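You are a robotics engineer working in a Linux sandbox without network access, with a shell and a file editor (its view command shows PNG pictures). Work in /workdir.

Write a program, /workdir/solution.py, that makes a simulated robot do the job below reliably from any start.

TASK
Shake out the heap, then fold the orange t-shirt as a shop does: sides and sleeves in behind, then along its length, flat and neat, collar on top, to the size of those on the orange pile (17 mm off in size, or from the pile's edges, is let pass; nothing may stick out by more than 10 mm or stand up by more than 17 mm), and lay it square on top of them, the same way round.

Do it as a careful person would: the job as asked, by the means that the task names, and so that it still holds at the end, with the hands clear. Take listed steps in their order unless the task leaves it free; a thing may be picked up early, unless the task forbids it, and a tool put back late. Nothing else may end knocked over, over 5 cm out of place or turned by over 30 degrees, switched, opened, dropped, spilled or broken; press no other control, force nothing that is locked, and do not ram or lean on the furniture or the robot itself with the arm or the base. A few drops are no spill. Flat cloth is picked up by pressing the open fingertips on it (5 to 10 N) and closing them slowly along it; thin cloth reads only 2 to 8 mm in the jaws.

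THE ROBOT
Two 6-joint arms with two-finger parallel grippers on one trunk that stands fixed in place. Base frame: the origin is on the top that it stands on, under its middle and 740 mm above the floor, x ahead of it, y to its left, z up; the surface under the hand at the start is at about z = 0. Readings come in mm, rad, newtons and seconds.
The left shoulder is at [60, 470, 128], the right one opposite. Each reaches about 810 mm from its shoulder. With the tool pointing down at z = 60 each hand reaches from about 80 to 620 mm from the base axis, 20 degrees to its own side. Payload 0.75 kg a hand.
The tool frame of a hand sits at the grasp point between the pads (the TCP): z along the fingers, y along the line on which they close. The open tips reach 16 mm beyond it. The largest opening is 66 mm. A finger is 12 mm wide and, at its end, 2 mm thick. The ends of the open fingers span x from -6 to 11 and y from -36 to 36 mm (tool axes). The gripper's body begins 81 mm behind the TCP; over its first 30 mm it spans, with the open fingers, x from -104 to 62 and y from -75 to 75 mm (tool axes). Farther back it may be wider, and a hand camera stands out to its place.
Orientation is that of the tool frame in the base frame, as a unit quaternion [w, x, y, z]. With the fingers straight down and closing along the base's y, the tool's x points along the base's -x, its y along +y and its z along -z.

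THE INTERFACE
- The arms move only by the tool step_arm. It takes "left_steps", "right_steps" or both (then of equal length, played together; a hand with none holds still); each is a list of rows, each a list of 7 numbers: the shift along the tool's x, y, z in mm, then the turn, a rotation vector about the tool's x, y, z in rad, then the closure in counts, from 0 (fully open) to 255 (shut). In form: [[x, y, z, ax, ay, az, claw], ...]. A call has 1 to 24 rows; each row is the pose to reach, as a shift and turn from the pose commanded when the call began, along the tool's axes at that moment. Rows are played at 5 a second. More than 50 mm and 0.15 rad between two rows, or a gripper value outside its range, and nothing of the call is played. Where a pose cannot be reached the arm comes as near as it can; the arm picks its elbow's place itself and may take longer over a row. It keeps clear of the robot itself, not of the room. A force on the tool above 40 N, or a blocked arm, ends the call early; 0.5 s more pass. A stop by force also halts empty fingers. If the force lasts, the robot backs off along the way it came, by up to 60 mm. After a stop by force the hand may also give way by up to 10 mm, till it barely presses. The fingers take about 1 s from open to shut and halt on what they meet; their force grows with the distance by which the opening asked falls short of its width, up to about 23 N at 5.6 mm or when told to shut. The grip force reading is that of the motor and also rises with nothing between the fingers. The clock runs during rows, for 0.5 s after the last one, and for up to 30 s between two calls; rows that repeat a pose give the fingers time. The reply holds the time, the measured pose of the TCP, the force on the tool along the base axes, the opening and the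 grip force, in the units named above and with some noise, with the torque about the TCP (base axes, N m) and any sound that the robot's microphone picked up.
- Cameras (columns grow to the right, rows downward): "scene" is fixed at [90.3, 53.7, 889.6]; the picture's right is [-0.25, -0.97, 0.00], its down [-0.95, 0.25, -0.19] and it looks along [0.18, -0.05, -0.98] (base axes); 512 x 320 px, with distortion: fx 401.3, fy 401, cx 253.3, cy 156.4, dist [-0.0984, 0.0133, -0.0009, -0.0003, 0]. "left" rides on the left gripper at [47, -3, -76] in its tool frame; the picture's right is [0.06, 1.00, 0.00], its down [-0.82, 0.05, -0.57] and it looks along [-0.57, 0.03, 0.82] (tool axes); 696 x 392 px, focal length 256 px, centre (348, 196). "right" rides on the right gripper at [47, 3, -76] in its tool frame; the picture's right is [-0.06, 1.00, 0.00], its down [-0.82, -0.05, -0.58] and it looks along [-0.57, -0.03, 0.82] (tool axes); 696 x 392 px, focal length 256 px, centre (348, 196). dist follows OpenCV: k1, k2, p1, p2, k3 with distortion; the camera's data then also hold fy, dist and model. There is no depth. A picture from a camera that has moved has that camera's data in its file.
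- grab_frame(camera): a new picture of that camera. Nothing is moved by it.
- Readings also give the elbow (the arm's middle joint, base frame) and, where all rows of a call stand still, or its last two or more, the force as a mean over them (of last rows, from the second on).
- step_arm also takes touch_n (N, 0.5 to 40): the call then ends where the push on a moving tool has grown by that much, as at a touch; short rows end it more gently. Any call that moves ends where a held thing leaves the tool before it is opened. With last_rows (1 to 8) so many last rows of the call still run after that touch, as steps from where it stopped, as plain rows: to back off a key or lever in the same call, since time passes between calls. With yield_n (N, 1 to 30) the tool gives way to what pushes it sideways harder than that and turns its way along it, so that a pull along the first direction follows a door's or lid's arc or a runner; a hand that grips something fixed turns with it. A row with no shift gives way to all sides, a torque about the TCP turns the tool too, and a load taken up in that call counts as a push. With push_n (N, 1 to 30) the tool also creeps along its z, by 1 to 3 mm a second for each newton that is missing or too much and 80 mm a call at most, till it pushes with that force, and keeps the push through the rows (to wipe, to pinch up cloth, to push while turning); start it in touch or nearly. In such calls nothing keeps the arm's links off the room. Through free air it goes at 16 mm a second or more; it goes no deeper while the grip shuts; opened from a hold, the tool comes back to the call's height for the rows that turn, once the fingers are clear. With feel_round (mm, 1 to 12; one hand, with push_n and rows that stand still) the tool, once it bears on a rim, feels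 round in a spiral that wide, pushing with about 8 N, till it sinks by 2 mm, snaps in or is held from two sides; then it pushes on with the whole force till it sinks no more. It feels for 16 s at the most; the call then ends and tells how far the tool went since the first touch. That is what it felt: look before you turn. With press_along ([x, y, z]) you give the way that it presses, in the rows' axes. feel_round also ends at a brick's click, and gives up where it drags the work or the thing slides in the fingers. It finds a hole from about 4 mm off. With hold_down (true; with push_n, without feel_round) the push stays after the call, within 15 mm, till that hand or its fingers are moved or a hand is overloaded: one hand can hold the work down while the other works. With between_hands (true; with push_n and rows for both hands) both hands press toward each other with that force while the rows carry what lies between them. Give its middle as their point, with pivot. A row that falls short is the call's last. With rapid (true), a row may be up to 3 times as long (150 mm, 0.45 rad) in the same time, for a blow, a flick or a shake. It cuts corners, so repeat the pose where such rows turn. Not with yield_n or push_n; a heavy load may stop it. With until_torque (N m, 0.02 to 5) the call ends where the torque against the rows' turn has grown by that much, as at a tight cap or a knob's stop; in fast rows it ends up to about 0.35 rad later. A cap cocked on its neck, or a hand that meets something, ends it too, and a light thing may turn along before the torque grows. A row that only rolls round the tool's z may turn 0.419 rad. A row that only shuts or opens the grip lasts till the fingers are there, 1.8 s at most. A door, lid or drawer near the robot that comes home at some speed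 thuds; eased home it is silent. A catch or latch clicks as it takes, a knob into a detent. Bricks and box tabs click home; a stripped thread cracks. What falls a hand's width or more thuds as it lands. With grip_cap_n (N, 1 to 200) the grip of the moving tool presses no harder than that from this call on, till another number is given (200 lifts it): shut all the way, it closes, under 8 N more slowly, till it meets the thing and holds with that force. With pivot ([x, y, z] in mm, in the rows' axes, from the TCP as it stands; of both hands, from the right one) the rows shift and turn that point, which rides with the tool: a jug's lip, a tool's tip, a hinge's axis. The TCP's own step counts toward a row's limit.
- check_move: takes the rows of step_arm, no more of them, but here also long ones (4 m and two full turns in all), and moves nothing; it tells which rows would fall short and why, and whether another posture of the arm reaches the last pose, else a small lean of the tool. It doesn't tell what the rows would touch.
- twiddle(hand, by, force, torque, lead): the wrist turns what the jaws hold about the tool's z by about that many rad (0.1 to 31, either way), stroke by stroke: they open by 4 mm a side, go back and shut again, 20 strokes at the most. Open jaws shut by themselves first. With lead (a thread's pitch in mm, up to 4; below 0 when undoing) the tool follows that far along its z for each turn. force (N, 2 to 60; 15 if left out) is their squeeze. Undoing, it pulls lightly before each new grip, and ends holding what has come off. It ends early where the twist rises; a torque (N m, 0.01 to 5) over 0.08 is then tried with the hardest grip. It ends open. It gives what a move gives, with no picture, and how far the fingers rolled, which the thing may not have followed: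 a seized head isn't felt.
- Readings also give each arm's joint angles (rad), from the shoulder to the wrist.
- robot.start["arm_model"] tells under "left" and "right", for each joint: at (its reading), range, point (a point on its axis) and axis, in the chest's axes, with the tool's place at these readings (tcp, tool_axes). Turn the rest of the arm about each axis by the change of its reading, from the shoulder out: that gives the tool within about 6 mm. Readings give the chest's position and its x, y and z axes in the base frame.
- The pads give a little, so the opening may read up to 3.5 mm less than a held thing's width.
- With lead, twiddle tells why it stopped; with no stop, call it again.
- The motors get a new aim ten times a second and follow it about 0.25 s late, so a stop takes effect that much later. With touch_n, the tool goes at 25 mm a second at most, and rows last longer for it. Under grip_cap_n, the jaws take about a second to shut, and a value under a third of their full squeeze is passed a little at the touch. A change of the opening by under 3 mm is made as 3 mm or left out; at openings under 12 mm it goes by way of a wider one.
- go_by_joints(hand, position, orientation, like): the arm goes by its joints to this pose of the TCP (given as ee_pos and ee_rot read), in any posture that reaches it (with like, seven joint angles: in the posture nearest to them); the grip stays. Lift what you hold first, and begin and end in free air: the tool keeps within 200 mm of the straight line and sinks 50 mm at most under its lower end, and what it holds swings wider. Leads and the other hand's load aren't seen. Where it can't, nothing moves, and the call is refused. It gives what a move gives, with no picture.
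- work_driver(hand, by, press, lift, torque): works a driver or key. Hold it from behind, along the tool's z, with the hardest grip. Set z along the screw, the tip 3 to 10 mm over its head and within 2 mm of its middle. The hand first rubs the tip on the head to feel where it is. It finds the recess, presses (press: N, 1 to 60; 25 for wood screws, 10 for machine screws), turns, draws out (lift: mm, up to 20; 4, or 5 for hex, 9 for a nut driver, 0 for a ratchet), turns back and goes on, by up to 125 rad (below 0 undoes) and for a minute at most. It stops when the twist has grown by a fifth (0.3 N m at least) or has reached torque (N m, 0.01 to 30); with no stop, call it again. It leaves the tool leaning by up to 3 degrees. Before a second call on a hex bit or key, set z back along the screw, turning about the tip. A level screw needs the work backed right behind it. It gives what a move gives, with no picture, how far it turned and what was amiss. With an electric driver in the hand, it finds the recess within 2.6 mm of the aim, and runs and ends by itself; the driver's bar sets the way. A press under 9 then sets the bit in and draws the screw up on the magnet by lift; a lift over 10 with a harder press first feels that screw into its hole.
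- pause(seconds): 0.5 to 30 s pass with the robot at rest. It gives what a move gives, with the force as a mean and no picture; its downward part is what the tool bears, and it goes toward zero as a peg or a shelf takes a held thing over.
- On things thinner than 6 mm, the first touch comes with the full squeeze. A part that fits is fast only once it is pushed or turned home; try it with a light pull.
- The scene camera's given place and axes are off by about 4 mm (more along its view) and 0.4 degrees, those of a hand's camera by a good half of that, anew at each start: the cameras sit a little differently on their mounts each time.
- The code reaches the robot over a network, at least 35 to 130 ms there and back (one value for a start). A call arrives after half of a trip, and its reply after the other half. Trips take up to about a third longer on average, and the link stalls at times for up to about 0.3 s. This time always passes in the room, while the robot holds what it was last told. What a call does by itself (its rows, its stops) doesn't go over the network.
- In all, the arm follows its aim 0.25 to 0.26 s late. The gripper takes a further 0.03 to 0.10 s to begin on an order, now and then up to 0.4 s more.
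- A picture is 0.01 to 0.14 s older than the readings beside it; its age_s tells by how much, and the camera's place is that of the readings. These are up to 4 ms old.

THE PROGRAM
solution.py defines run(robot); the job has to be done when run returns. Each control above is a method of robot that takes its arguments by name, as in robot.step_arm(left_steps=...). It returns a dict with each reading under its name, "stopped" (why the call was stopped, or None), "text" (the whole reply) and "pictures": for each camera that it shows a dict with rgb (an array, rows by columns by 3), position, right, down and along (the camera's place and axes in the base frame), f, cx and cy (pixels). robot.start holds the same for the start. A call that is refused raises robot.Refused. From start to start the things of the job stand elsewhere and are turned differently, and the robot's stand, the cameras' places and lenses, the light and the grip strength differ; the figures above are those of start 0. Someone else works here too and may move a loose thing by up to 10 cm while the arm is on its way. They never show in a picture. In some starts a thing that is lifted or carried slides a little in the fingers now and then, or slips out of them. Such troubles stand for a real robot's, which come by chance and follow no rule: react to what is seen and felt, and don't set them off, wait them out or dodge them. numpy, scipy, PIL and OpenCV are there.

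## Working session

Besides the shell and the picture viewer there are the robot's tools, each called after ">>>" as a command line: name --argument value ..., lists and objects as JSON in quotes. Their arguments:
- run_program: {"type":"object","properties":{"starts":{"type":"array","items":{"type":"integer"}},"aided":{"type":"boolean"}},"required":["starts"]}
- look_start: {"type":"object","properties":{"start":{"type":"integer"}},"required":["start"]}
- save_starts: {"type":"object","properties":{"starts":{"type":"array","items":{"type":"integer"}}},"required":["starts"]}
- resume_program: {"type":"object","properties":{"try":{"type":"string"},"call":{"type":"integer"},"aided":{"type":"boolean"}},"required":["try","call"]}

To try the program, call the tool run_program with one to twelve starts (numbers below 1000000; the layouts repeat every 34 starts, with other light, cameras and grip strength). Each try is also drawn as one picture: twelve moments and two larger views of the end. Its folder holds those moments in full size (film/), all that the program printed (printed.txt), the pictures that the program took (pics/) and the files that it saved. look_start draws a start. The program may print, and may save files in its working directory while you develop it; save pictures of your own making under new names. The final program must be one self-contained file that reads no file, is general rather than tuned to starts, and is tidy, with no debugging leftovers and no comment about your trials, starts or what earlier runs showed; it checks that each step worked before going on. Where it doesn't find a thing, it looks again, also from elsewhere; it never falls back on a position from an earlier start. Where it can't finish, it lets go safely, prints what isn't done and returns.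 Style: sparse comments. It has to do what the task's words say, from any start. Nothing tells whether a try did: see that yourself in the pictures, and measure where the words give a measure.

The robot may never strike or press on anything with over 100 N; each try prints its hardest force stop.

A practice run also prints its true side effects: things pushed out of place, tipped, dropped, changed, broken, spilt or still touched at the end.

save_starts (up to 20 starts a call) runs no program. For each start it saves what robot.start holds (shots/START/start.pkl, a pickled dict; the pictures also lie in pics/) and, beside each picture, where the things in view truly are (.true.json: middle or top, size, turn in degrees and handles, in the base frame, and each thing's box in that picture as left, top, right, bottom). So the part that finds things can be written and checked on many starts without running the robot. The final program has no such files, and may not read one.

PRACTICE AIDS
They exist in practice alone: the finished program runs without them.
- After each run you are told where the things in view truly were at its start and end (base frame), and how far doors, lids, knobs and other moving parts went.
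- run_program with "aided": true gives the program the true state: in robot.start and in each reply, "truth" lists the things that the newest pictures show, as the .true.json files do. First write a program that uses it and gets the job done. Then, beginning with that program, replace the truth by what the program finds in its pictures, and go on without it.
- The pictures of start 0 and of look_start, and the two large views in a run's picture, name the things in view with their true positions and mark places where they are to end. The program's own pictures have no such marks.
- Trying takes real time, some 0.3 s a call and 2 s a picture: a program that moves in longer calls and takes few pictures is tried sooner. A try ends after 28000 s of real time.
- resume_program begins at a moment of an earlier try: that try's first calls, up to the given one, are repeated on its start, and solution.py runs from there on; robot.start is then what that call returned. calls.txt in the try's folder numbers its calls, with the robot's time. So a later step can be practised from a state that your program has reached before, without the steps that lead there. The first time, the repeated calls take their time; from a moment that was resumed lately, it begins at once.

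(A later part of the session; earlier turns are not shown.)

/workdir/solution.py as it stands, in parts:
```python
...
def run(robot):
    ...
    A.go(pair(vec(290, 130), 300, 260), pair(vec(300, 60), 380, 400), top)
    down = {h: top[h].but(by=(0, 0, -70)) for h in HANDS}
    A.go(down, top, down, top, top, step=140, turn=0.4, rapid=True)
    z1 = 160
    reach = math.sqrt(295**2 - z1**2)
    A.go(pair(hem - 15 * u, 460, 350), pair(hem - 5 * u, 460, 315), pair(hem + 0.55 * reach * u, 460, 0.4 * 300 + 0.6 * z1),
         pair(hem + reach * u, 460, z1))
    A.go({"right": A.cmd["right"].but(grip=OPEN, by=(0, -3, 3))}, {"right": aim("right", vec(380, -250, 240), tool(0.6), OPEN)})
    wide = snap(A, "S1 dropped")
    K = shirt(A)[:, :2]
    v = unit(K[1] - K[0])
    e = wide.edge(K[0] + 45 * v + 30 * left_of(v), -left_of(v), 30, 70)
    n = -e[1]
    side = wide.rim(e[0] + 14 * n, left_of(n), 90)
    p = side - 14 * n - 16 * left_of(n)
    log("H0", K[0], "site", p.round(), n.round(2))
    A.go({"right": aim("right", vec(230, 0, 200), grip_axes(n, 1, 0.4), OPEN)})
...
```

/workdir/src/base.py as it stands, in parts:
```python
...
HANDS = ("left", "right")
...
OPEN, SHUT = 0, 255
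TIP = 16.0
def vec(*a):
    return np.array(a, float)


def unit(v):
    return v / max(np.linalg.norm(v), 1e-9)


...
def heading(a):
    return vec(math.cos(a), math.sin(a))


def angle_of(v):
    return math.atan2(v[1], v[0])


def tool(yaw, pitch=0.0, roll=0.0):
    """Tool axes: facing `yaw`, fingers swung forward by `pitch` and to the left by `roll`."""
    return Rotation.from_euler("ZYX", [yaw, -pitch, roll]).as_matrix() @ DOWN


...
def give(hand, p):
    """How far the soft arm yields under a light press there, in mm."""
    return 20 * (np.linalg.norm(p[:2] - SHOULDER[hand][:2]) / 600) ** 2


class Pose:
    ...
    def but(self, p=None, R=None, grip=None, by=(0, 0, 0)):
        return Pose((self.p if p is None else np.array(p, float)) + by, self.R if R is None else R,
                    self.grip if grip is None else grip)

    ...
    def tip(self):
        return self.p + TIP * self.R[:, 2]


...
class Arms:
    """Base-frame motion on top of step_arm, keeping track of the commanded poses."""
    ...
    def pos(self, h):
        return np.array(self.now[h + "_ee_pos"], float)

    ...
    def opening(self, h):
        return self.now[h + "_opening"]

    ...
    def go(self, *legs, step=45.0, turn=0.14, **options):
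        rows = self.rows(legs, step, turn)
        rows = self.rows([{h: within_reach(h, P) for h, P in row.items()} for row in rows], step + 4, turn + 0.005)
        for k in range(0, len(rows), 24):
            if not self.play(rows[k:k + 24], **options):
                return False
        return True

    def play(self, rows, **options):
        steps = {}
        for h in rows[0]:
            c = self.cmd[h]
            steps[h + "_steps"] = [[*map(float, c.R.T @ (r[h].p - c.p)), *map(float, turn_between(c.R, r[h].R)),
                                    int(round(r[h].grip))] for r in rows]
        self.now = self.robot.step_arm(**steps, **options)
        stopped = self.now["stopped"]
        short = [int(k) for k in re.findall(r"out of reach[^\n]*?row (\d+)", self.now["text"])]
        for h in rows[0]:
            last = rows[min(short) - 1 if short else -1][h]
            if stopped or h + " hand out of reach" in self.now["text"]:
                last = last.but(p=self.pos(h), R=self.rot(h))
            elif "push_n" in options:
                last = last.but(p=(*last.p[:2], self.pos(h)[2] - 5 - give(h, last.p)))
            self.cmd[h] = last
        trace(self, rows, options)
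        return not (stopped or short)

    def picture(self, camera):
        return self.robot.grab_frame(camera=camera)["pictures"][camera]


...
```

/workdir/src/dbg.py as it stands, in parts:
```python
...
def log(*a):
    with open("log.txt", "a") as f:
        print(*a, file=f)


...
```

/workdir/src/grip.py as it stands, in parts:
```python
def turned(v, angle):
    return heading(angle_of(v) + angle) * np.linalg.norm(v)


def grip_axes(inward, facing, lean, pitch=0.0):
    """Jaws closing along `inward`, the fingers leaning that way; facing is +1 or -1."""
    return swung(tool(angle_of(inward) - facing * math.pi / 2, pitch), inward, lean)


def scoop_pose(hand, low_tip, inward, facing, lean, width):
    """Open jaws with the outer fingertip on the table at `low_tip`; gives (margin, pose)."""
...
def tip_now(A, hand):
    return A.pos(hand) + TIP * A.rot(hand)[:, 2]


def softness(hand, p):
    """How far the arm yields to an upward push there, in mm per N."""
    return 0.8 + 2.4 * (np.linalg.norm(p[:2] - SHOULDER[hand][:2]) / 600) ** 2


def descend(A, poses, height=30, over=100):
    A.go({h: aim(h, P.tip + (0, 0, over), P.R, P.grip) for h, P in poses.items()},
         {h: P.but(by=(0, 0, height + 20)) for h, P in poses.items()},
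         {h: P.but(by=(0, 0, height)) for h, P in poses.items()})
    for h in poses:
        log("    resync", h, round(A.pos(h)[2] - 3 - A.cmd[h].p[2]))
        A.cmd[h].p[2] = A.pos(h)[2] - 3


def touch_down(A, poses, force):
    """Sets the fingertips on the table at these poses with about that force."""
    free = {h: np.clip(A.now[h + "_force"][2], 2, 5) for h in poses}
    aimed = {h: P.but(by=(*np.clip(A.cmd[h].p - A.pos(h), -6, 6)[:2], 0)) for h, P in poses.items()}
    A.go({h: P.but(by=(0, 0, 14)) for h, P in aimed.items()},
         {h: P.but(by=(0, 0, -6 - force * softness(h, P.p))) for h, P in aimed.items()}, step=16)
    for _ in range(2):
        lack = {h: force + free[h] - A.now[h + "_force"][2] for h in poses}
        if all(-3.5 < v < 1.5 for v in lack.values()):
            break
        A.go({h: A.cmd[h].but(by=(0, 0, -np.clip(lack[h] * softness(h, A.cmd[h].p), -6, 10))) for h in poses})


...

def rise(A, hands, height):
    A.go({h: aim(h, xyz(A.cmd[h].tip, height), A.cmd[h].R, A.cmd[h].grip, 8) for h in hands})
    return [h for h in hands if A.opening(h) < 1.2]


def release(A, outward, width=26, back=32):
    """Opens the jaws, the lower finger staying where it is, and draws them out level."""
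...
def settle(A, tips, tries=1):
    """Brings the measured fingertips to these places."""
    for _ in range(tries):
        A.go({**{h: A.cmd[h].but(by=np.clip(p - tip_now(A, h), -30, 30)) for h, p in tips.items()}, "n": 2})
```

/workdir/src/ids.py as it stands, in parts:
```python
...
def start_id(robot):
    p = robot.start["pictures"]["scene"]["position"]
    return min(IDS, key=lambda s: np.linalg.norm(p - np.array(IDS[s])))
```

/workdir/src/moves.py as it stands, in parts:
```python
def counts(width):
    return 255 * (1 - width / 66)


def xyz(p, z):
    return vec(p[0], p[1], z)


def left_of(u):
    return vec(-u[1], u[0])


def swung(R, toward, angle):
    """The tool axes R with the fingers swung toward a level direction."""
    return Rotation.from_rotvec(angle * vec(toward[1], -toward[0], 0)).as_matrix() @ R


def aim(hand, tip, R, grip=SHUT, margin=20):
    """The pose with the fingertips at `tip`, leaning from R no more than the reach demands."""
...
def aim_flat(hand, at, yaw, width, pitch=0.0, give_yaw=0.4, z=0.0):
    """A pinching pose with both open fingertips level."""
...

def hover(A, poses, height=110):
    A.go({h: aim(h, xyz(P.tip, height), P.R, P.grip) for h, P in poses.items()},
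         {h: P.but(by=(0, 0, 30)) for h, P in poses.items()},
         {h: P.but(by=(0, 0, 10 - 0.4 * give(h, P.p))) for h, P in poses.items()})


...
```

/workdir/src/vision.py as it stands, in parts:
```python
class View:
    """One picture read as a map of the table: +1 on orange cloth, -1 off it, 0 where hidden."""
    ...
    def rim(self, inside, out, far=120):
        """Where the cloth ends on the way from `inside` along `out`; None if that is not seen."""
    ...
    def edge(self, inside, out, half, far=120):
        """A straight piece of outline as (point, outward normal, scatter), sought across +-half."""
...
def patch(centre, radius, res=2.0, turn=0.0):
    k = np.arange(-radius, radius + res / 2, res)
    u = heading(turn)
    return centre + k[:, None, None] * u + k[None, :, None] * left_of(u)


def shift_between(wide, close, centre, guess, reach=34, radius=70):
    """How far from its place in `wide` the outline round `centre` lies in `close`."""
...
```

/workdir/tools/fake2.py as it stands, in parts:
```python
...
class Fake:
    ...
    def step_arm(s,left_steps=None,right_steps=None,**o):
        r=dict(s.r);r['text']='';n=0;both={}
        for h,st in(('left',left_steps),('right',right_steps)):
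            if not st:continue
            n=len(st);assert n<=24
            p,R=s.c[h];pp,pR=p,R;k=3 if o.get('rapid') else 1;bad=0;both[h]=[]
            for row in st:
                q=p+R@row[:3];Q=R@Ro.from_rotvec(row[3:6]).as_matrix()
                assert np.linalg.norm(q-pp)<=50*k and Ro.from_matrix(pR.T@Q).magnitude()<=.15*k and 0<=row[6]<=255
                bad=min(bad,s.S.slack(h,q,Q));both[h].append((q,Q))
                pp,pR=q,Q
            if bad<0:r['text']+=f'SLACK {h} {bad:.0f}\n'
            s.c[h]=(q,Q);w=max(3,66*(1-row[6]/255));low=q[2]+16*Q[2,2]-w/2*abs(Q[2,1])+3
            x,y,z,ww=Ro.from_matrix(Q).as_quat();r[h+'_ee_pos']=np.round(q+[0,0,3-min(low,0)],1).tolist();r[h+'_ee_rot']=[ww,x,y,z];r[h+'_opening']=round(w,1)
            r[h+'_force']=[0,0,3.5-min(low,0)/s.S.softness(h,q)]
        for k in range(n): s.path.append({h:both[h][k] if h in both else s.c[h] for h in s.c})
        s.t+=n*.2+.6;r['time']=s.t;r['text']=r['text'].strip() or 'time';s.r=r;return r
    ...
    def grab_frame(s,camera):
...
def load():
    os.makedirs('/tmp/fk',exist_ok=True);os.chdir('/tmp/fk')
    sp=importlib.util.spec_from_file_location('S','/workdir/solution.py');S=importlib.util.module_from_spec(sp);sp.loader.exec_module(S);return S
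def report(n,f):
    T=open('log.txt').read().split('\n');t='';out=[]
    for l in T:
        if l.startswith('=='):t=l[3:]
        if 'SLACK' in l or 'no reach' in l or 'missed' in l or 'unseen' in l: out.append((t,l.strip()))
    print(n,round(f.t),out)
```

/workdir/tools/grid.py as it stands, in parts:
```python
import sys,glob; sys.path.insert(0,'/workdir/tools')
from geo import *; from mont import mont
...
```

View /workdir/view/a.png

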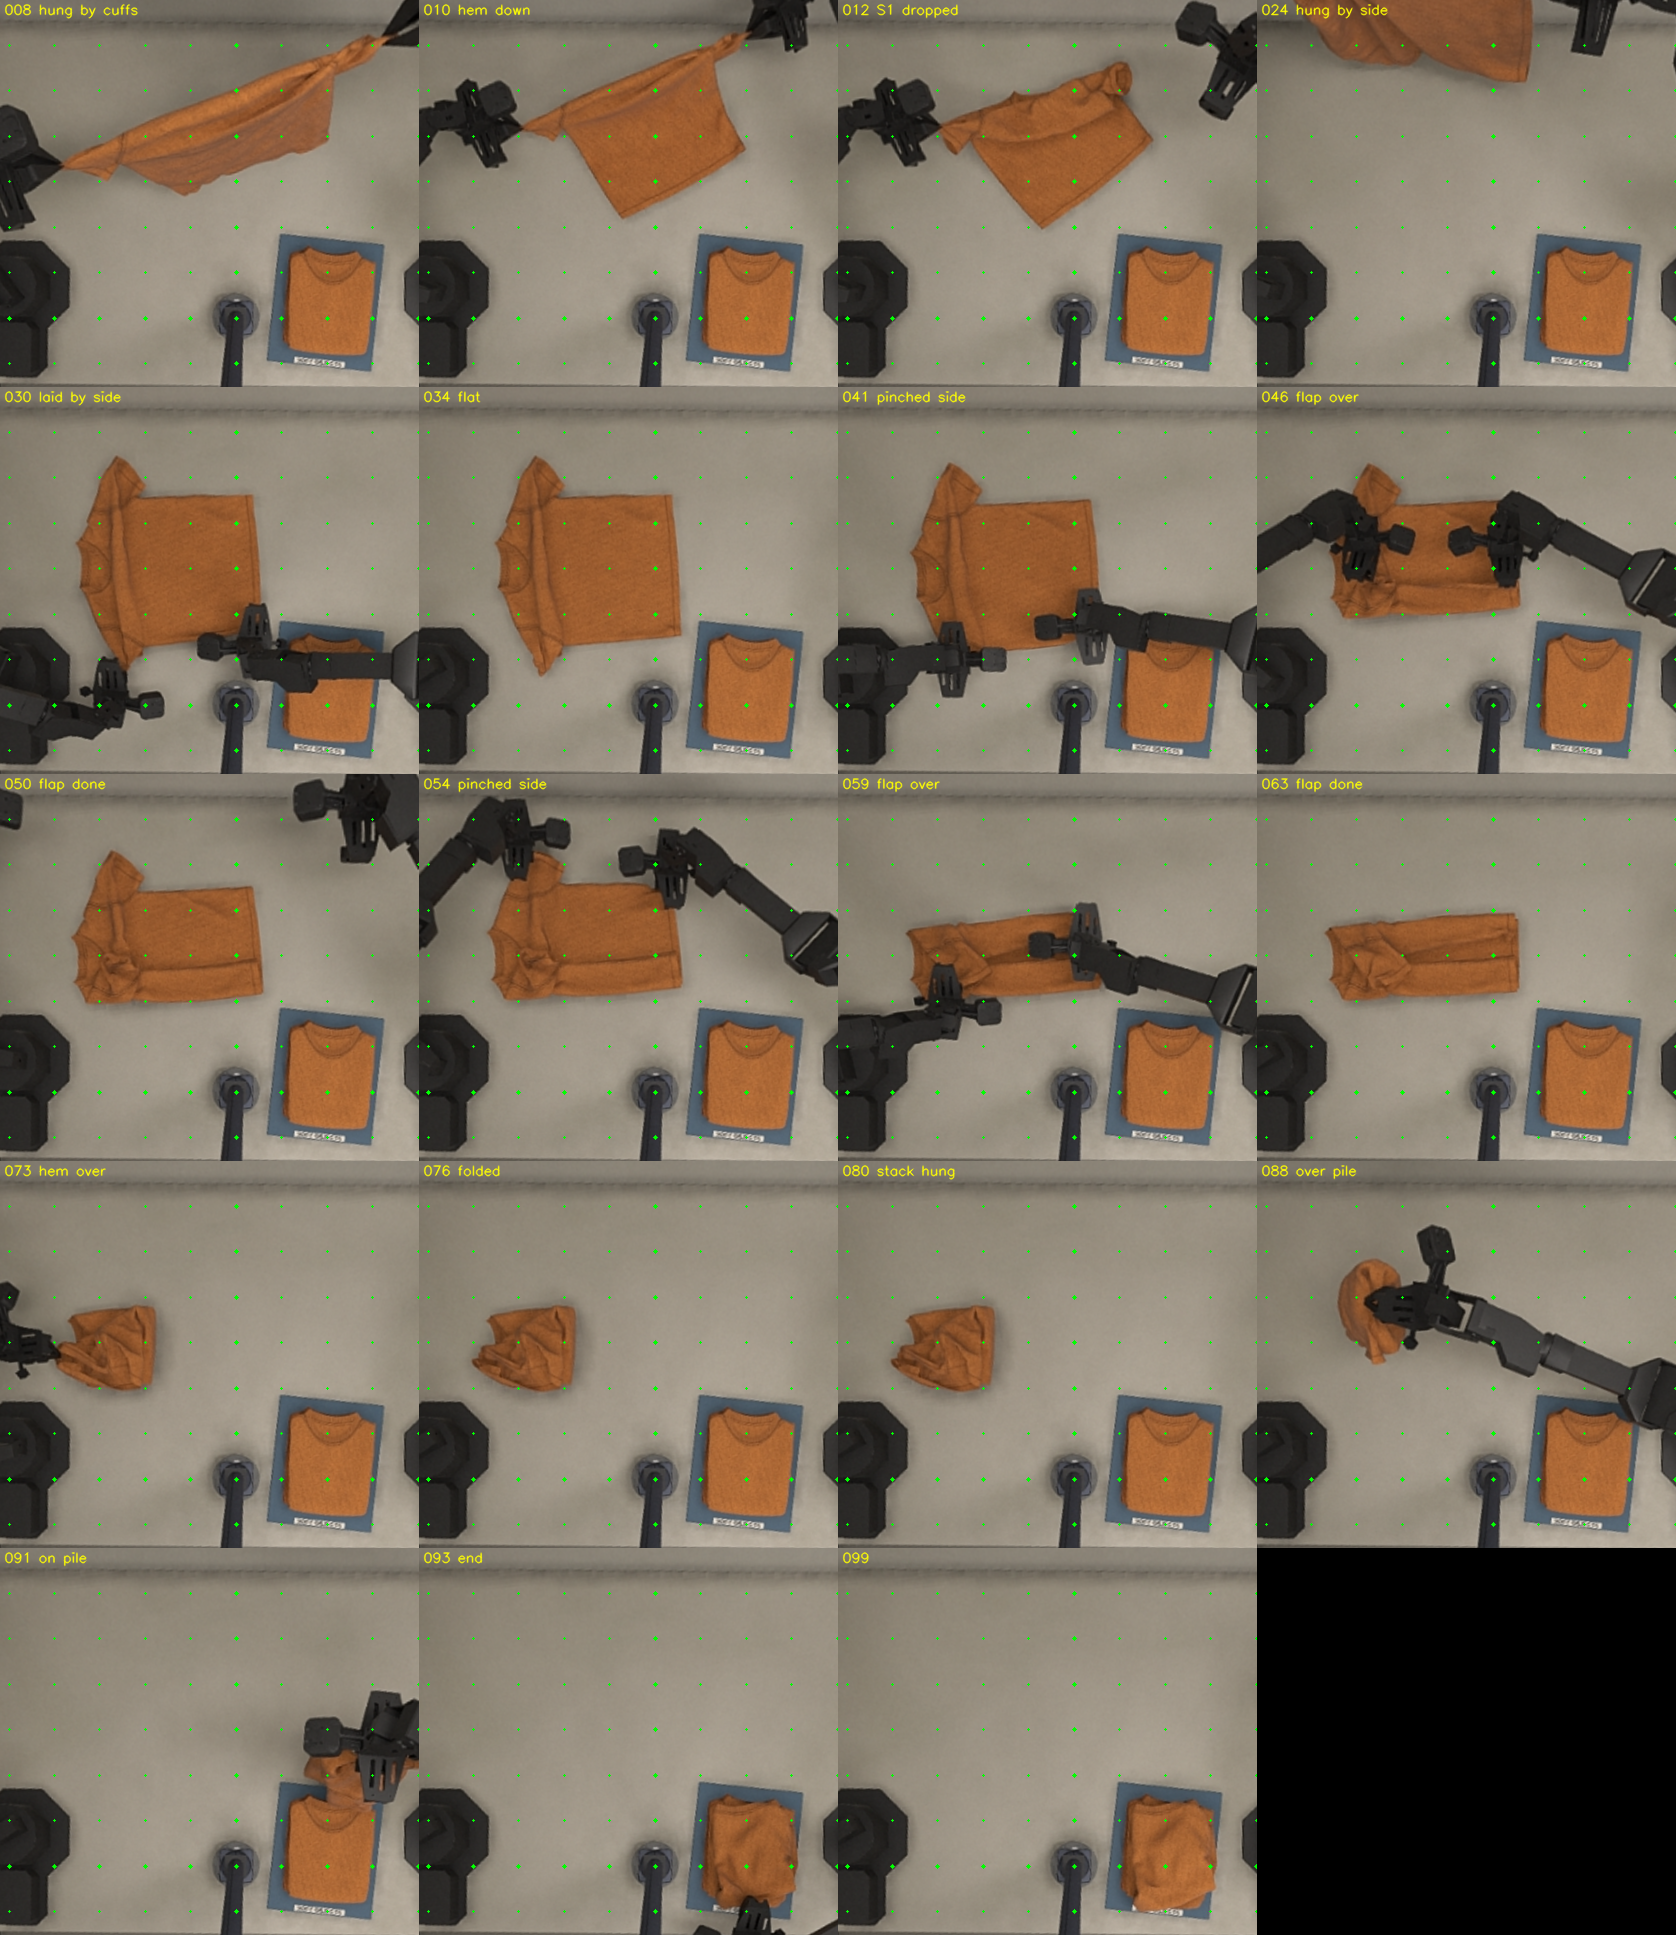

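```bash
cd /workdir; cp src/grip.py src/grip6.py; cp src/base.py src/base6.py
python - <<'E'
s=open('src/base.py').read()
s=s.replace('''            elif "push_n" in options:
                last = last.but(p=(*last.p[:2], self.pos(h)[2] - 5 - give(h, last.p)))
''','''            elif "push_n" in options:
                way = last.R @ options.get("press_along", vec(0, 0, 1))
                last = last.but(by=way * (self.pos(h)[2] - 9 - last.p[2]) / way[2])
''')
open('src/base.py','w').write(s)
s=open('src/grip.py').read()
a=s.index('def touch_down');b=s.index('def rise')
s=s[:a]+'''def press_and_shut(A, poses, shifts=None, force=5, rows=7):
    """Presses the open fingertips down at these poses and shuts them slowly along the table."""
    options = {"push_n": force}
    if len(poses) == 1:
        options["press_along"] = [float(v) for v in -A.cmd[next(iter(poses))].R[2]]
    above = {}
    for h, P in poses.items():
        up = vec(0, 0, 1) if len(poses) == 1 else P.R[:, 2] / P.R[2, 2]
        above[h] = P.but(by=13 * up + xyz(np.clip(A.cmd[h].p - A.pos(h), -6, 6), 0))
    legs = [{**above, "n": 2}, {**above, "n": 6}]
    for k in range(1, rows + 3):
        t = min(k / rows, 1)
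        legs.append({h: P.but(by=t * (shifts or {}).get(h, 0) + 0.8 * (-1) ** k * P.R[:, 0], grip=P.grip + t * (SHUT - P.grip))
                     for h, P in above.items()})
    if not A.go(*legs, **options):
        A.go({**{h: A.cmd[h].but(grip=SHUT, by=(0, 0, -6)) for h in poses}, "n": 2})


'''+s[b:]
a=s.index('def softness');b=s.index('def descend')
s=s[:a]+s[b:]
open('src/grip.py','w').write(s)
s=open('src/moves.py').read()
open('src/moves6.py','w').write(s)
s=s[:s.index('def hover')].rstrip()+'\n'
open('src/moves.py','w').write(s)
s=open('tools/fake2.py').read()
s=s.replace("3.5-min(low,0)/s.S.softness(h,q)","3.5-min(low,0)")
s=s.replace("            if bad<0:","            if 'push_n' in o:\n                way=Q@o.get('press_along',np.array([0,0,1.]));q=q+way*(16*-Q[2,2]-9-q[2])/way[2]\n            if bad<0:")
open('tools/fake2.py','w').write(s)
E
cat > src/exp7.py <<'E'


PARK = {"left": Pose((330, 640, 260), tool(-0.3), OPEN), "right": Pose((330, -440, 260), tool(0.3), OPEN)}
PILE = [vec(36, -200), heading(-0.05)]
X, Y = vec(1, 0), vec(0, 1)
OFFSET = {h: vec(0, 0) for h in HANDS}


def shirt(A):
    t = [t for t in A.now["truth"] if t["name"] == "orange t-shirt"]
    if not t:
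        t = [t for t in A.robot.grab_frame(camera="scene")["truth"] if t["name"] == "orange t-shirt"]
    return np.array(t[0]["own_corners"] + [t[0]["neck"]], float)


def snap(A, tag, *cams, z=4.0):
    log("==", tag)
    view = View(A.picture("scene"), z)
    for cam in cams:
        A.picture(cam)
    for t in A.now["truth"]:
        if t["name"].startswith("folded") and t["centre"][2] > 30:
            PILE[:] = np.array(t["centre"][:2]), heading(math.radians(t["yaw"]) + math.pi / 2)
    return view


def locate(A, h, wide, p, n, edges):
    close = View(A.picture(h), wide.z)
    if h not in edges:
        OFFSET[h], misfit = shift_between(wide, close, p, OFFSET[h])
    q = edges.get(h, p + OFFSET[h])
    e = close.edge(q + 22 * n, -n, 8, 60)
    log("    align", h, np.round(q - p), "rim", e and round((e[0] - q) @ n, 1))
    return e[0] if e and abs((e[0] - q) @ n) < (30 if h in edges else 6) else q


def edge_pose(h, edge, n, facing, lean, width, pitch, out):
    if pitch is None:
        m, P = scoop_pose(h, edge - out * n, n, facing, lean, width)
        if m < 0:
            log("no reach scoop", h, round(m))
        return P
    R = grip_axes(n, facing, lean, pitch)
    return Pose(xyz(edge - out * n, 0) + facing * width / 2 * R[:, 1] - TIP * R[:, 2], R, counts(width))


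def scoop(A, wide, sites, kinds, lift=30, pitch=None):
    """sites: hand -> (edge point, inward, facing). Gives the edge points in the arm's own frame."""
    todo, edges = list(sites), {}
    for k, (lean, width, out, advance) in enumerate(kinds):
        def poses():
            return {h: edge_pose(h, edges.get(h, sites[h][0] + OFFSET[h]), *sites[h][1:], lean, width, pitch, out) for h in todo}
        descend(A, poses(), 24, 90 if k == 0 else 50)
        for h in todo:
            edges[h] = locate(A, h, wide, *sites[h][:2], edges)
        press_and_shut(A, poses(), {h: xyz(advance * sites[h][1], -width / 2 * math.sin(lean)) for h in todo})
        for h in todo:
            GRIP[h] = tip_now(A, h)[:2]
        missed = rise(A, todo, lift)
        for h in todo:
            A.picture(h)
            log("SCOOP", h, kinds[k], "op", A.opening(h), "in", round((GRIP[h] - edges[h]) @ sites[h][1]), "side", round((GRIP[h] - edges[h]) @ left_of(sites[h][1])))
        todo = missed
        if not todo:
            return edges
    return None


GRIP = {}
EDGE = [(0.15, 44, 10, 0), (0.3, 50, 8, 4), (0.0, 56, 8, 0)]


def pinch(A, wide, sites, width, lift=40):
    edges, todo = {}, list(sites)
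    for k in range(3):
        def poses():
            return {h: aim_flat(h, edges.get(h, sites[h][0] + OFFSET[h]) + (15 + 4 * k) * sites[h][1], angle_of(sites[h][1]), width, 0.1, 0.2) for h in todo}
        descend(A, poses(), 24, 80)
        for h in todo:
            edges[h] = locate(A, h, wide, *sites[h][:2], edges)
        press_and_shut(A, poses(), force=5 + 2 * k)
        missed = rise(A, todo, lift)
        for h in todo:
            A.picture(h)
            log("PINCH", h, width, "op", A.opening(h))
        todo = missed
        if not todo:
            return edges


def stretch(A, limit=415):
    for _ in range(6):
        u = unit((tip_now(A, "left") - tip_now(A, "right"))[:2])
        gap = np.linalg.norm((tip_now(A, "left") - tip_now(A, "right"))[:2])
        pull = (np.array(A.now["right_force"][:2]) - np.array(A.now["left_force"][:2])) @ u / 2
        log("    stretch", round(gap), round(np.linalg.norm((A.cmd["left"].tip - A.cmd["right"].tip)[:2])), round(pull, 1))
        if (pull > 4.5 and _) or gap > limit:
            break
        k = 10 if gap < 365 else 5
        A.go({"left": A.cmd["left"].but(by=(*(k * u), 0)), "right": A.cmd["right"].but(by=(*(-k * u), 0))})
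    return np.linalg.norm((A.cmd["left"].tip - A.cmd["right"].tip)[:2])


def outline(view, centre, radius, res=1.5):
    m = (view.at(patch(centre, radius, res)) > 0).astype(np.uint8)
    m = cv2.morphologyEx(m, cv2.MORPH_OPEN, np.ones((3, 3)))
    found = [c[:, 0, ::-1] * res - radius + centre for c in cv2.findContours(m, cv2.RETR_EXTERNAL, cv2.CHAIN_APPROX_NONE)[0]]
    return max(found, key=lambda c: cv2.pointPolygonTest(c.astype(np.float32), tuple(map(float, centre)), True))


def meet(a, b):
    return np.linalg.solve(np.array([a[1], b[1]]), [a[0] @ a[1], b[0] @ b[1]])


def overhead(A, h, p, z=300):
    A.go({h: aim(h, xyz(p, z), tool(0, -0.3), OPEN)})
    A.picture(h)


def run(robot):
    A = Arms(robot)
    sid = start_id(robot)
    k = [60, 94, 128, 162, 196, 230, 264, 298, 332, 366, 400, 434].index(sid)
    width = [45, 56][k % 2]
    short = [18, 30, 42][k % 3]
    stack_kind = [(0.3, 62, 8, 0), (0.55, 62, 8, 6), (0.75, 62, 8, 12), (0.55, 66, 8, 22)][k % 4]
    end_lean = [0.75, 0.5][(k // 2) % 2]
    lay_run = [1.0, 1.3, 0.75][(k // 4) % 3]
    iron = k in (3, 5, 10)
    log(sid, "width", width, "short", short, "stack", stack_kind, "end lean", end_lean, "lay", lay_run, "iron", iron)
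    truth = robot.start["truth"][0]
    c = np.array(truth["centre"][:2])
    th = angle_of(np.array(truth["neck"][:2]) - c)
    M = np.array([heading(th), heading(th + math.pi / 2)]).T
    P = {"right": aim_flat("right", c + M @ vec(78, -78), th + 2.4, 45, 0.3, 0.3),
         "left": aim_flat("left", c + M @ vec(-78, 70), th - 0.3, 45, 0.3, 0.3)}
    descend(A, P, 28, 150)
    for h in HANDS:
        A.picture(h)
    press_and_shut(A, P, rows=5)
    if rise(A, HANDS, 70):
        return log("missed cuffs")
    u = heading(0.35)

    def pair(c, sep, z, lean=0.0):
        return {h: aim(h, xyz(c + s * sep / 2 * left_of(u), z), swung(tool(0.35 - s * 1.5, 0.6), -u, lean))
                for h, s in (("left", 1), ("right", -1))}
    hem = vec(215, -47)
    top = pair(vec(300, 20), 460, 410)
    A.go(pair(vec(290, 130), 300, 260), pair(vec(300, 60), 380, 400), top)
    down = {h: top[h].but(by=(0, 0, -70)) for h in HANDS}
    A.go(down, top, down, top, top, step=140, turn=0.4, rapid=True)
    z1 = 160
    reach = math.sqrt(295**2 - z1**2)
    A.go(pair(hem - 15 * u, 460, 350), pair(hem - 5 * u, 460, 315), pair(hem + 0.55 * reach * u, 460, 0.4 * 300 + 0.6 * z1),
         pair(hem + reach * u, 460, z1))
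    A.go({"right": A.cmd["right"].but(grip=OPEN, by=(0, -3, 3))}, {"right": aim("right", vec(380, -250, 240), tool(0.6), OPEN)})
    wide = snap(A, "S1 dropped")
    K = shirt(A)[:, :2]
    v = unit(K[1] - K[0])
    e = wide.edge(K[0] + 45 * v + 30 * left_of(v), -left_of(v), 30, 70)
    n = -e[1]
    side = wide.rim(e[0] + 14 * n, left_of(n), 90)
    p = side - 14 * n - 16 * left_of(n)
    A.go({"right": aim("right", vec(230, 0, 200), grip_axes(n, 1, 0.2), OPEN)})
    if not scoop(A, wide, {"right": (p, n, 1)}, EDGE, 40):
        return log("missed H")

    def hang(xh, yh, zh, xs, zs, lean=0.0, pitch=0.3, D=312):
        dy = math.sqrt(D**2 - (zs - zh)**2 - (xs - xh)**2)
        return {"right": aim("right", vec(xh, yh, zh), swung(grip_axes(Y, 1, 0.5 + pitch), X, lean), SHUT, 30),
                "left": aim("left", vec(xs, yh + dy, zs), swung(tool(-math.pi / 2, pitch), X, lean), SHUT, 30)}
    tilt, lay_tilt = 0.55, 0.1
    zh = 505
    top = hang(340, -90, zh, 340, zh + 312 * math.sin(0.27 - tilt), 0, 0.5)
    A.go(hang(260, -45, 220, 380, 260, D=295), top)
    legs = [{h: top[h].but(by=(s * 50, 0, -10)) for h in HANDS} for s in (-1, 1, -1, 1)] + [top]
    down = {h: top[h].but(by=(0, 0, -90)) for h in HANDS}
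    A.go(*legs, down, top, down, top, top, step=140, turn=0.4, rapid=True)
    x0, cx, dz = 590, 320, 312 * math.sin(0.27 - lay_tilt)
    z0 = 425 + 150 * lay_tilt
    legs = [hang(x0, -45, z0, x0, z0 + dz, 0.5)]
    for t in np.linspace(0.1, 1, 7):
        s = t ** 0.85
        legs.append(hang(x0 + (cx - 143 - x0) * s, -45, (z0 - 20) * (1 - t) + 14, x0 + (cx - 235 - x0) * s,
                         (z0 - 20 + dz) * (1 - t) + 14, 0.5 * (1 - t), 0.3 * (1 - t), 312 - 8 * t))
    A.go(*legs)
    release(A, {"right": -Y, "left": unit(vec(-0.5, 1))})
    A.go(PARK)
    wide = snap(A, "flat")

    K = shirt(A)[:, :2]
    v = unit(K[1] - K[0])
    far = wide.edge(K[1] + 110 * left_of(v) - 40 * v, v, 85, 90)
    v, u = far[1], left_of(far[1])
    C = outline(wide, far[0] - 100 * v + 80 * u, 330)
    s, t = (C - far[0]) @ v, (C - far[0]) @ u
    N = C[np.argmax(np.where((s > -135) & (s < -30), t + 0.12 * s, -1e9))]
    seam = lambda r: C[np.argmin(np.where(((C - N) @ v > 0) & (t > 150), abs(np.linalg.norm(C - N, axis=1) - r), 1e9))]
    n = -left_of(turned(unit(seam(85) - seam(15)), 0.36))
    a = wide.rim(far[0] - 63 * v, -u, 200)
    log("N", N.round(), "from side", round((far[0] - N) @ v), "n", n.round(2), "a", a.round())
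    if not pinch(A, wide, {"right": (a, u, 1), "left": (seam(38), n, -1)}, width):
        return log("missed line 1")
    D = stretch(A)
    xc, WIDTH = 330, 183

    def line(x, y, z, sw):
        return {"right": aim("right", vec(x, y, z), swung(tool(math.pi / 2, 0.3), X, sw)),
                "left": aim("left", vec(x, y + D, z), swung(tool(-math.pi / 2, 0.3), X, sw))}
    top = line(400, -95, 400, 0)
    A.go(top)
    down = {h: top[h].but(by=(0, 0, -70)) for h in HANDS}
    A.go(down, top, down, top, top, step=140, turn=0.4, rapid=True)
    if min(A.opening(h) for h in HANDS) < 1.2:
        return log("slipped")
    x1, y1 = xc - WIDTH / 2, -70
    A.go(line(570, y1, 370, 0.3), line(575, y1, 335, 0.3),
         *[line(575 + (x1 + 15 - 575) * t ** 0.85, y1, 320 * (1 - t) + 26, 0.3 + 0.2 * t) for t in np.linspace(0.1, 1, 6)])
    settle(A, {h: xyz(A.cmd[h].tip[:2] - 15 * X, 9) for h in HANDS})
    snap(A, "laid over", "left", "right")
    release(A, {"right": -Y, "left": Y}, 34)
    A.go(PARK)
    wide = snap(A, "fold 1")

    near = wide.edge(vec(x1 + 60, y1 + 190), -X, 160, 130)
    v = -near[1]
    u = left_of(v)
    C = outline(wide, near[0] + 140 * v, 330)
    S = C[np.argmax((C - near[0]) @ v)]
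    hem = wide.edge(near[0] + 200 * v - 100 * u, -u, 30, 170)
    far = wide.edge(hem[0] + 60 * u, v, 45, 120)
    H = meet(hem, far) + 17 * u
    log("fold edge", near, "S", round((S - near[0]) @ v), "H", round((H - near[0]) @ v))
    got = scoop(A, wide, {"right": (H, -v, -1), "left": (S - 2 * v, -v, 1)}, EDGE, 25)
    if not got:
        return log("missed side 2")
    travel = {"right": 2 * ((H - near[0]) @ v - WIDTH) - 18, "left": 2 * ((S - near[0]) @ v - WIDTH) - short}
    start = {h: A.cmd[h].tip for h in HANDS}
    ends = {h: GRIP[h] + ((got[h] - GRIP[h]) @ v - travel[h]) * v for h in HANDS}
    legs = []
    for a in np.linspace(0.13, 0.93, 7) * math.pi:
        leg = {}
        for h, f in (("right", -1), ("left", 1)):
            r = np.linalg.norm(ends[h] - GRIP[h]) / 2
            z = 16 + 10 * a / math.pi + 0.8 * (r - 10) * math.sin(a)
            leg[h] = aim(h, xyz(GRIP[h] + (ends[h] - GRIP[h]) * (1 - math.cos(a)) / 2, z), grip_axes(-v, f, 0.15 - 0.7 * a / math.pi, 0.1))
        legs.append(leg)
    A.go(*legs)
    settle(A, {"right": xyz(ends["right"], 12), "left": xyz(ends["left"], 22)})
    snap(A, "flap over", "left", "right")
    release(A, {h: -v for h in HANDS}, 32, 30)
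    A.go(PARK)
    wide = snap(A, "fold 2", z=8)

    mid = near[0] + WIDTH / 2 * v
    for at in (-150, 0, 150):
        a, b = wide.edge(mid + at * u, v, 30, 150), wide.edge(mid + at * u, -v, 30, 150)
        log("strip width", at, a and b and round((a[0] - b[0]) @ v))
    far, near = wide.edge(mid, v, 150, 150), wide.edge(mid, -v, 150, 150)
    v = unit(far[1] - near[1])
    u = left_of(v)
    mid = (far[0] + near[0]) / 2
    hem = wide.edge(mid - 100 * u, -u, 70, 200)
    C = outline(wide, mid, 300)
    length = ((C - hem[0]) @ u).max()
    log("strip length", round(length))
    corners = {"right": meet(hem, wide.edge(hem[0] + 45 * u, v, 30, 150)) - 19 * v,
               "left": meet(hem, wide.edge(hem[0] + 45 * u, -v, 30, 150)) + 19 * v}
    corners = {h: wide.rim(p + 30 * u, -u, 70) for h, p in corners.items()}
    wide.z = 6
    facing = {"right": 1, "left": -1}
    A.go({h: aim(h, xyz(corners[h] + 40 * facing[h] * v + (0, -60 * facing[h]), 190), grip_axes(u, facing[h], 0.1, -0.3), OPEN) for h in HANDS})
    got = scoop(A, wide, {h: (corners[h], u, facing[h]) for h in HANDS}, [(0.1, 48, 9, 0), (0.2, 54, 8, 4), (0.0, 58, 8, 0)], 30, -0.3)
    if not got:
        return log("missed hem")
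    base = {h: GRIP[h] + ((got[h] - GRIP[h]) @ u) * u + 3 * facing[h] * v for h in HANDS}

    def hem_at(s, z, lean):
        return {h: aim(h, xyz(base[h] + s * u, z), grip_axes(u, facing[h], lean, -0.3), SHUT, 12) for h in HANDS}
    A.go(hem_at(-20, 110, 0.2), hem_at(-80, 180, 0.2), hem_at(-95, 150, 0.2))
    seen = snap(A, "dragged", "left", "right", z=8)
    tops = [seen.rim(hem[0] + 190 * u + s * v, u, 260) for s in range(-70, 71, 5)]
    tops = [(p - hem[0]) @ u for p in tops if p is not None]
    collar = max(tops) if len(tops) > 12 else length - 170
    log("collar moved", round(collar - length), len(tops))
    end = collar - (2 * 229 - length + 20) - 18
    fold = collar - 215
    r = end - fold
    A.go(hem_at(fold - 70, 160, 0.1), *[hem_at(fold + r * math.sin(a), 34 + (r - 12) * math.cos(a), -0.5 * math.sin(a)) for a in (0, 0.35, 0.7, 1.05, 1.35)])
    settle(A, {h: xyz(base[h] + end * u, 30) for h in HANDS})
    snap(A, "hem over", "left", "right", z=15)
    release(A, {h: u for h in HANDS}, 34, 26)
    A.go({h: aim(h, A.cmd[h].tip + (*(60 * facing[h] * v - 120 * facing[h] * Y), 90), A.cmd[h].R, OPEN) for h in HANDS}, PARK)
    wide = snap(A, "stack", z=15)
    mid = hem[0] + (collar - 115) * u
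    if iron:
        for s, t in ((-70, -85), (70, -85), (70, 0), (-70, 0), (-70, 70)):
            P = aim("right", xyz(mid + s * v + t * u, 62), tool(1.2), SHUT)
            A.go({"right": P}, {"right": P.but(by=(0, 0, -32))})
            A.go({"right": A.cmd["right"].but(by=(0, 0, -6)), "n": 6}, push_n=8)
            A.go({"right": A.cmd["right"].but(p=xyz(A.cmd["right"].p, 90))})
        A.go({"right": PARK["right"]})
        wide = snap(A, "ironed", z=15)
    overhead(A, "left", mid - 30 * X)
    A.go({"left": PARK["left"]})

    pile, d = PILE
    corner = pile - 114.5 * d - 94.5 * left_of(d)
    A.go({"right": aim("right", xyz(pile, 220), grip_axes(d, -1, end_lean), OPEN)},
         {"right": aim("right", xyz(corner + 20 * left_of(d), 110), grip_axes(d, -1, end_lean), OPEN)},
         {"right": aim("right", xyz(corner + 20 * left_of(d), 85), grip_axes(d, -1, end_lean), OPEN)})
    close = View(A.picture("right"), 42)
    a, b = close.edge(corner + 45 * d + 45 * left_of(d), -d, 20, 100), close.edge(corner + 45 * d + 45 * left_of(d), -left_of(d), 20, 100)
    off = meet(a, b) - corner if a and b else vec(0, 0)
    log("pile", pile, d, "off", off.round(), a, b)
    A.go({"right": aim("right", xyz(pile - 30 * d, 200), grip_axes(d, -1, 0.2), OPEN)})
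    A.picture("right")

    fold = wide.edge(mid, -u, 60, 190)
    far, near = wide.edge(fold[0] + 100 * u, v, 70, 150), wide.edge(fold[0] + 100 * u, -v, 70, 150)
    v = unit(far[1] - near[1])
    u = left_of(v)
    C = outline(wide, mid, 200)
    log("stack", round((far[0] - near[0]) @ v), round(((C - fold[0]) @ u).max()))
    p = meet(fold, ((far[0] + near[0]) / 2, v))
    c = meet(fold, far)
    lean = stack_kind[0]
    A.go({"right": aim("right", xyz(c - 10 * u - 10 * v, 150), grip_axes(u, 1, lean), OPEN)}, {"right": aim("right", xyz(c - 10 * u - 10 * v, 60), grip_axes(u, 1, lean), OPEN)})
    OFFSET["right"], _ = shift_between(wide, View(A.picture("right"), 15), c, OFFSET["right"])
    log("    corner offset", OFFSET["right"].round())
    got = scoop(A, wide, {"right": (p, u, 1)}, [stack_kind, (0.55, 66, 8, 6), (0.2, 66, 8, 0)], 45)
    if not got:
        return log("missed stack")
    held = (GRIP["right"] - got["right"]) @ u
    side = (GRIP["right"] - got["right"]) @ left_of(u)
    g = GRIP["right"]
    A.go({"right": aim("right", xyz(g + 45 * u, 140), grip_axes(u, 1, 0.5 * lean))},
         {"right": aim("right", xyz(g + 130 * u, 235), grip_axes(u, 1, 0))},
         {"right": aim("right", xyz(g + 150 * u, 300), grip_axes(u, 1, 0))})
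    snap(A, "stack hung")
    hang_len = 229 - held
    end = pile + off - (114.5 - held) * d - side * left_of(d)
    s0 = hang_len + 10 + 60 * (lay_run - 1)

    def over(s, z, lean):
        return {"right": aim("right", xyz(end + s * d, z), grip_axes(d, -1, lean))}
    A.go(over(s0, 310, 0), {**over(s0, 62 + hang_len, 0), "n": 2})
    A.picture("left")
    A.go(*[over(s0 * (1 - t ** (0.8 / lay_run)), 70 + (hang_len - 8) * (1 - t), end_lean * t) for t in np.linspace(0.12, 0.96, 8)])
    settle(A, {"right": xyz(end, 62)})
    snap(A, "on pile", "right", z=60)
    release(A, {"right": -d}, 40, max(held, 10) + 20)
    A.go({"right": aim("right", xyz(pile - 20 * d, 300), tool(math.pi / 2, -0.3), OPEN)})
    A.picture("right")
    A.go({"right": aim("right", xyz(pile + 40 * d, 300), tool(math.pi / 2, -0.3), OPEN)})
    A.picture("right")
    A.go(PARK)
    snap(A, "end")
E
cat src/base.py src/dbg.py src/ids.py src/moves.py src/vision.py src/grip.py src/exp7.py > solution.py
cat > /tmp/dry7.py <<'E'
import sys,numpy as np
sys.path.insert(0,'/workdir/tools');import fake2
S=fake2.load()
half=np.array([(154,0),(152,250),(185,235),(232,305),(150,385),(60,430),(0,415)],float)
def sh(o,a,lo=-999,hi=999,l0=0):
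    P=np.r_[half,half[::-1]*[-1,1]];P[:,0]=P[:,0].clip(lo,hi);P[:,1]=P[:,1].clip(l0,999);u=S.heading(a);v=-S.left_of(u)
    K=np.array([(-154,0),(154,0),(232,305),(-232,305),(0,405)],float)
    f=lambda Q:np.array(o)+Q[:,:1]*v+Q[:,1:]*u
    return f(P),np.c_[f(K),np.zeros(5)]
ST={"S1 dropped":sh((300,-25),.7),"flat":sh((315,-55),1.6),"fold 1":sh((330,-80),1.57,lo=-92),"fold 2":sh((330,-80),1.57,-92,92),"dragged":sh((330,-255),1.57,-92,92,150),"stack":sh((330,-255),1.57,-92,92,201)}
snap=S.snap;cur=[None]
pile=np.array([36,-200])+np.array([(-114,-94),(114,-94),(114,94),(-114,94)])
def sn(A,tag,*c,**k):
    if tag in ST:cur[0]=ST[tag][1];A.robot.polys=[(ST[tag][0],(190,110,55)),(pile,(190,110,55))]
    return snap(A,tag,*c,**k)
S.snap=sn;S.shirt=lambda A:cur[0]
for n in sys.argv[1:]:
    open('log.txt','w').close();f=fake2.Fake(int(n),S);S.run(f);fake2.report(n,f)
E
python /tmp/dry7.py 60 94 128 162 196 230 264 298 332 366 400 434; grep -v truth /tmp/fk/log.txt | cut -c1-200 | sed -n 18,120p
```

```text
60 161 [('fold 1', '! SLACK left -37'), ('flap over', '! SLACK left -47')]
94 161 [('fold 1', '! SLACK left -36'), ('flap over', '! SLACK left -46')]
128 159 []
162 187 [('fold 1', '! SLACK left -37'), ('flap over', '! SLACK left -47')]
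196 161 [('fold 1', '! SLACK left -37'), ('flap over', '! SLACK left -46')]
230 186 []
264 161 [('fold 1', '! SLACK left -37'), ('flap over', '! SLACK left -47')]
298 160 [('fold 1', '! SLACK left -37'), ('flap over', '! SLACK left -47')]
332 160 []
366 161 [('fold 1', '! SLACK left -38'), ('flap over', '! SLACK left -47')]
400 187 [('fold 1', '! SLACK left -36'), ('flap over', '! SLACK left -46')]
434 159 []
SCOOP right (0.15, 44, 10, 0) op 3 in 12 side -1
[t=33.0 r=27] 15r  | l [339,218,433] e[0,0,3] op 3 F[0,0,4] | r [339,-105,511] e[0,0,3] op 3 F[0,0,4]
[t=35.6 r=27] 10r {'rapid': True} | l [339,218,433] e[0,0,3] op 3 F[0,0,4] | r [339,-105,511] e[0,0,3] op 3 F[0,0,4]
[t=41.0 r=27] 24r  | l [237,256,195] e[0,0,3] op 3 F[0,0,4] | r [302,-54,174] e[0,0,3] op 3 F[0,0,4]
[t=43.0 r=27] 7r  | l [85,245,30] e[0,0,3] op 3 F[0,0,4] | r [177,-52,28] e[0,0,3] op 3 F[0,0,4]
[t=45.0 r=27] 7r  | l [63,289,130] e[0,0,3] op 25.9 F[0,0,4] | r [177,-98,130] e[0,0,3] op 25.9 F[0,0,4]
[t=47.8 r=27] 11r  | l [330,640,260] e[0,0,3] op 66.0 F[0,0,4] | r [330,-440,260] e[0,0,3] op 66.0 F[0,0,4]
== flat
N [364. 376.] from side 90 n [-0.06 -1.  ] a [406. -53.]
[t=50.9 r=27] 12r  | l [400,344,40] e[0,0,3] op 55.9 F[0,0,4] | r [406,-42,40] e[0,0,3] op 55.9 F[0,0,4]
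    resync right 0
    resync left 0
    align right [0. 0.] rim 0.5
    align left [2. 0.] rim -0.8
[t=55.2 r=27] 17r {'push_n': 5} | l [400,347,29] e[0,-2,-13] op 3 F[0,0,9] | r [406,-40,29] e[0,2,-13] op 3 F[0,0,9]
[t=56.2 r=27] 2r  | l [400,345,56] e[0,0,3] op 3 F[0,0,4] | r [406,-38,56] e[0,0,3] op 3 F[0,0,4]
PINCH right 56 op 3
PINCH left 56 op 3
    stretch 379 380 0.0
[t=57.2 r=27] 1r  | l [400,350,56] e[0,0,3] op 3 F[0,0,4] | r [406,-43,56] e[0,0,3] op 3 F[0,0,4]
    stretch 389 390 0.0
[t=58.0 r=27] 1r  | l [399,355,56] e[0,0,3] op 3 F[0,0,4] | r [406,-48,56] e[0,0,3] op 3 F[0,0,4]
    stretch 399 400 0.0
[t=58.8 r=27] 1r  | l [399,360,56] e[0,0,3] op 3 F[0,0,4] | r [406,-53,56] e[0,0,3] op 3 F[0,0,4]
    stretch 409 410 0.0
[t=59.6 r=27] 1r  | l [399,365,56] e[0,0,3] op 3 F[0,0,4] | r [406,-58,56] e[0,0,3] op 3 F[0,0,4]
    stretch 419 420 0.0
[t=62.0 r=27] 9r  | l [399,330,415] e[0,0,3] op 3 F[0,0,4] | r [396,-104,412] e[0,0,3] op 3 F[0,0,4]
[t=63.6 r=27] 5r {'rapid': True} | l [399,330,415] e[0,0,3] op 3 F[0,0,4] | r [396,-104,412] e[0,0,3] op 3 F[0,0,4]
[t=68.0 r=27] 19r  | l [251,351,42] e[0,0,3] op 3 F[0,0,4] | r [246,-75,39] e[0,0,3] op 3 F[0,0,4]
[t=69.0 r=27] 2r  | l [236,351,22] e[0,0,3] op 3 F[0,0,4] | r [231,-75,19] e[0,0,3] op 3 F[0,0,4]
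== laid over
[t=71.4 r=27] 7r  | l [238,401,122] e[0,0,3] op 33.9 F[0,0,4] | r [237,-125,123] e[0,0,3] op 33.9 F[0,0,4]
[t=74.2 r=27] 11r  | l [330,640,260] e[0,0,3] op 66.0 F[0,0,4] | r [330,-440,260] e[0,0,3] op 66.0 F[0,0,4]
== fold 1
fold edge (array([236.5, 120. ]), array([-1.,  0.]), np.float64(1.0)) S 323 H 248
[t=78.3 r=27] 17r  | l [550,225,43] e[0,0,3] op 44.0 F[0,0,4] | r [475,-69,42] e[0,0,3] op 44.0 F[0,0,4]
    resync right 0
    resync left 0
    align right [0. 0.] rim 0.5
    align left [0. 0.] rim -1.5
[t=82.5 r=27] 17r {'push_n': 5} | l [552,229,28] e[-3,-5,-13] op 3 F[0,0,10] | r [476,-74,28] e[-3,7,-13] op 3 F[0,0,10]
[t=83.3 r=27] 1r  | l [548,224,41] e[0,0,3] op 3 F[0,0,4] | r [473,-67,40] e[0,0,3] op 3 F[0,0,4]
SCOOP right (0.15, 44, 10, 0) op 3 in 13 side -2
SCOOP left (0.15, 44, 10, 0) op 3 in 13 side 1
[t=86.8 r=27] 13r  | l [319,217,58] e[0,0,3] op 3 F[0,0,4] | r [367,-58,47] e[0,0,3] op 3 F[0,0,4]
[t=87.8 r=27] 2r  | l [316,217,34] e[0,0,3] op 3 F[0,0,4] | r [366,-58,24] e[0,0,3] op 3 F[0,0,4]
== flap over
[t=90.1 r=28] 7r  | l [272,217,135] e[0,0,3] op 32.1 F[0,0,4] | r [323,-58,125] e[0,0,3] op 32.1 F[0,0,4]
[t=93.5 r=28] 14r  | l [330,640,260] e[0,0,3] op 66.0 F[0,0,4] | r [330,-440,260] e[0,0,3] op 66.0 F[0,0,4]
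== fold 2
strip width -150 184
strip width 0 184
strip width 150 184
strip length 428
[t=98.4 r=28] 21r  | l [210,-22,205] e[0,0,3] op 66.0 F[0,0,4] | r [444,-142,205] e[0,0,3] op 66.0 F[0,0,4]
[t=100.2 r=28] 6r  | l [250,-68,42] e[0,0,3] op 47.9 F[0,0,4] | r [406,-66,42] e[0,0,3] op 47.9 F[0,0,4]
    resync left 0
    resync right 0
    align left [2. 0.] rim 0.5
    align right [0. 0.] rim -1.5
[t=104.5 r=28] 17r {'push_n': 5} | l [247,-68,28] e[7,2,-13] op 3 F[0,0,10] | r [411,-68,28] e[-7,2,-13] op 3 F[0,0,10]
[t=105.3 r=28] 1r  | l [254,-66,45] e[0,0,3] op 3 F[0,0,4] | r [404,-66,45] e[0,0,3] op 3 F[0,0,4]
SCOOP left (0.1, 48, 9, 0) op 3 in 16 side -2
SCOOP right (0.1, 48, 9, 0) op 3 in 16 side 2
[t=107.3 r=28] 6r  | l [248,-168,162] e[0,0,3] op 3 F[0,0,4] | r [407,-179,165] e[0,0,3] op 3 F[0,0,4]
== dragged
collar moved -173 29
[t=110.7 r=28] 12r  | l [251,110,77] e[0,0,3] op 3 F[0,0,4] | r [399,96,78] e[0,0,3] op 3 F[0,0,4]
[t=111.7 r=28] 2r  | l [251,113,47] e[0,0,3] op 3 F[0,0,4] | r [399,100,48] e[0,0,3] op 3 F[0,0,4]
== hem over
[t=114.0 r=28] 7r  | l [251,152,150] e[0,0,3] op 33.9 F[0,0,4] | r [397,145,147] e[0,0,3] op 33.9 F[0,0,4]
[t=119.4 r=28] 24r  | l [330,640,260] e[0,0,3] op 66.0 F[0,0,4] | r [330,-440,260] e[0,0,3] op 66.0 F[0,0,4]
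== stack
[t=122.8 r=28] 13r  | l [300,65,315] e[0,0,3] op 66.0 F[0,0,4]
[t=126.1 r=28] 13r  | l [330,640,260] e[0,0,3] op 66.0 F[0,0,4]
[t=129.7 r=28] 15r  | r [-90,-268,99] e[0,0,3] op 66.0 F[0,0,4]
pile [  36. -200.] [ 0.99875026 -0.04997917] off [-7. -9.] (array([ -90.31900117, -243.2407209 ]), array([-0.99998488, -0.00549848]), np.float64(0.3333333333333073)) (array([ -38.4687283 , -297.553877
[t=131.2 r=28] 4r  | r [3,-198,216] e[0,0,3] op 66.0 F[0,0,4]
stack 183 227
[t=134.7 r=28] 14r  | r [407,-71,74] e[0,0,3] op 66.0 F[0,0,4]
    corner offset [ 2. -6.]
[t=136.6 r=28] 6r  | r [327,-47,55] e[0,0,3] op 66.0 F[0,0,4]
    resync right 0
    align right [ 0. -4.] rim -1.0
[t=140.8 r=29] 17r {'push_n': 5,'press_along': [-6.263756394208155e-17,-0.5226872289306593,0.852524522059506]} | r [326,-24,27] e[0,0,-12] op 3 F[0,0,10]
[t=141.8 r=29] 2r  | r [326,-24,59] e[0,0,2] op 3 F[0,0,4]
SCOOP right (0.55, 66, 8, 22) op 3 in 42 side -1
[t=144.3 r=29] 9r  | r [320,123,310] e[0,0,2] op 3 F[0,0,4]
== stack hung
[t=148.0 r=29] 15r  | r [138,-214,265] e[0,0,2] op 3 F[0,0,4]
[t=150.3 r=29] 8r  | r [-43,-205,91] e[0,0,2] op 3 F[0,0,4]
[t=151.3 r=29] 2r  | r [-51,-205,74] e[0,0,2] op 3 F[0,0,4]
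== on pile
[t=153.6 r=29] 7r  | r [-124,-201,177] e[0,0,2] op 40.1 F[0,0,4]
[t=155.2 r=29] 5r  | r [16,-196,316] e[0,0,2] op 66.0 F[0,0,4]
[t=156.3 r=29] 2r  | r [76,-199,316] e[0,0,2] op 66.0 F[0,0,4]
[t=159.0 r=29] 10r  | l [330,640,260] e[0,0,3] op 66.0 F[0,0,4] | r [330,-440,260] e[0,0,2] op 66.0 F[0,0,4]
== end
```

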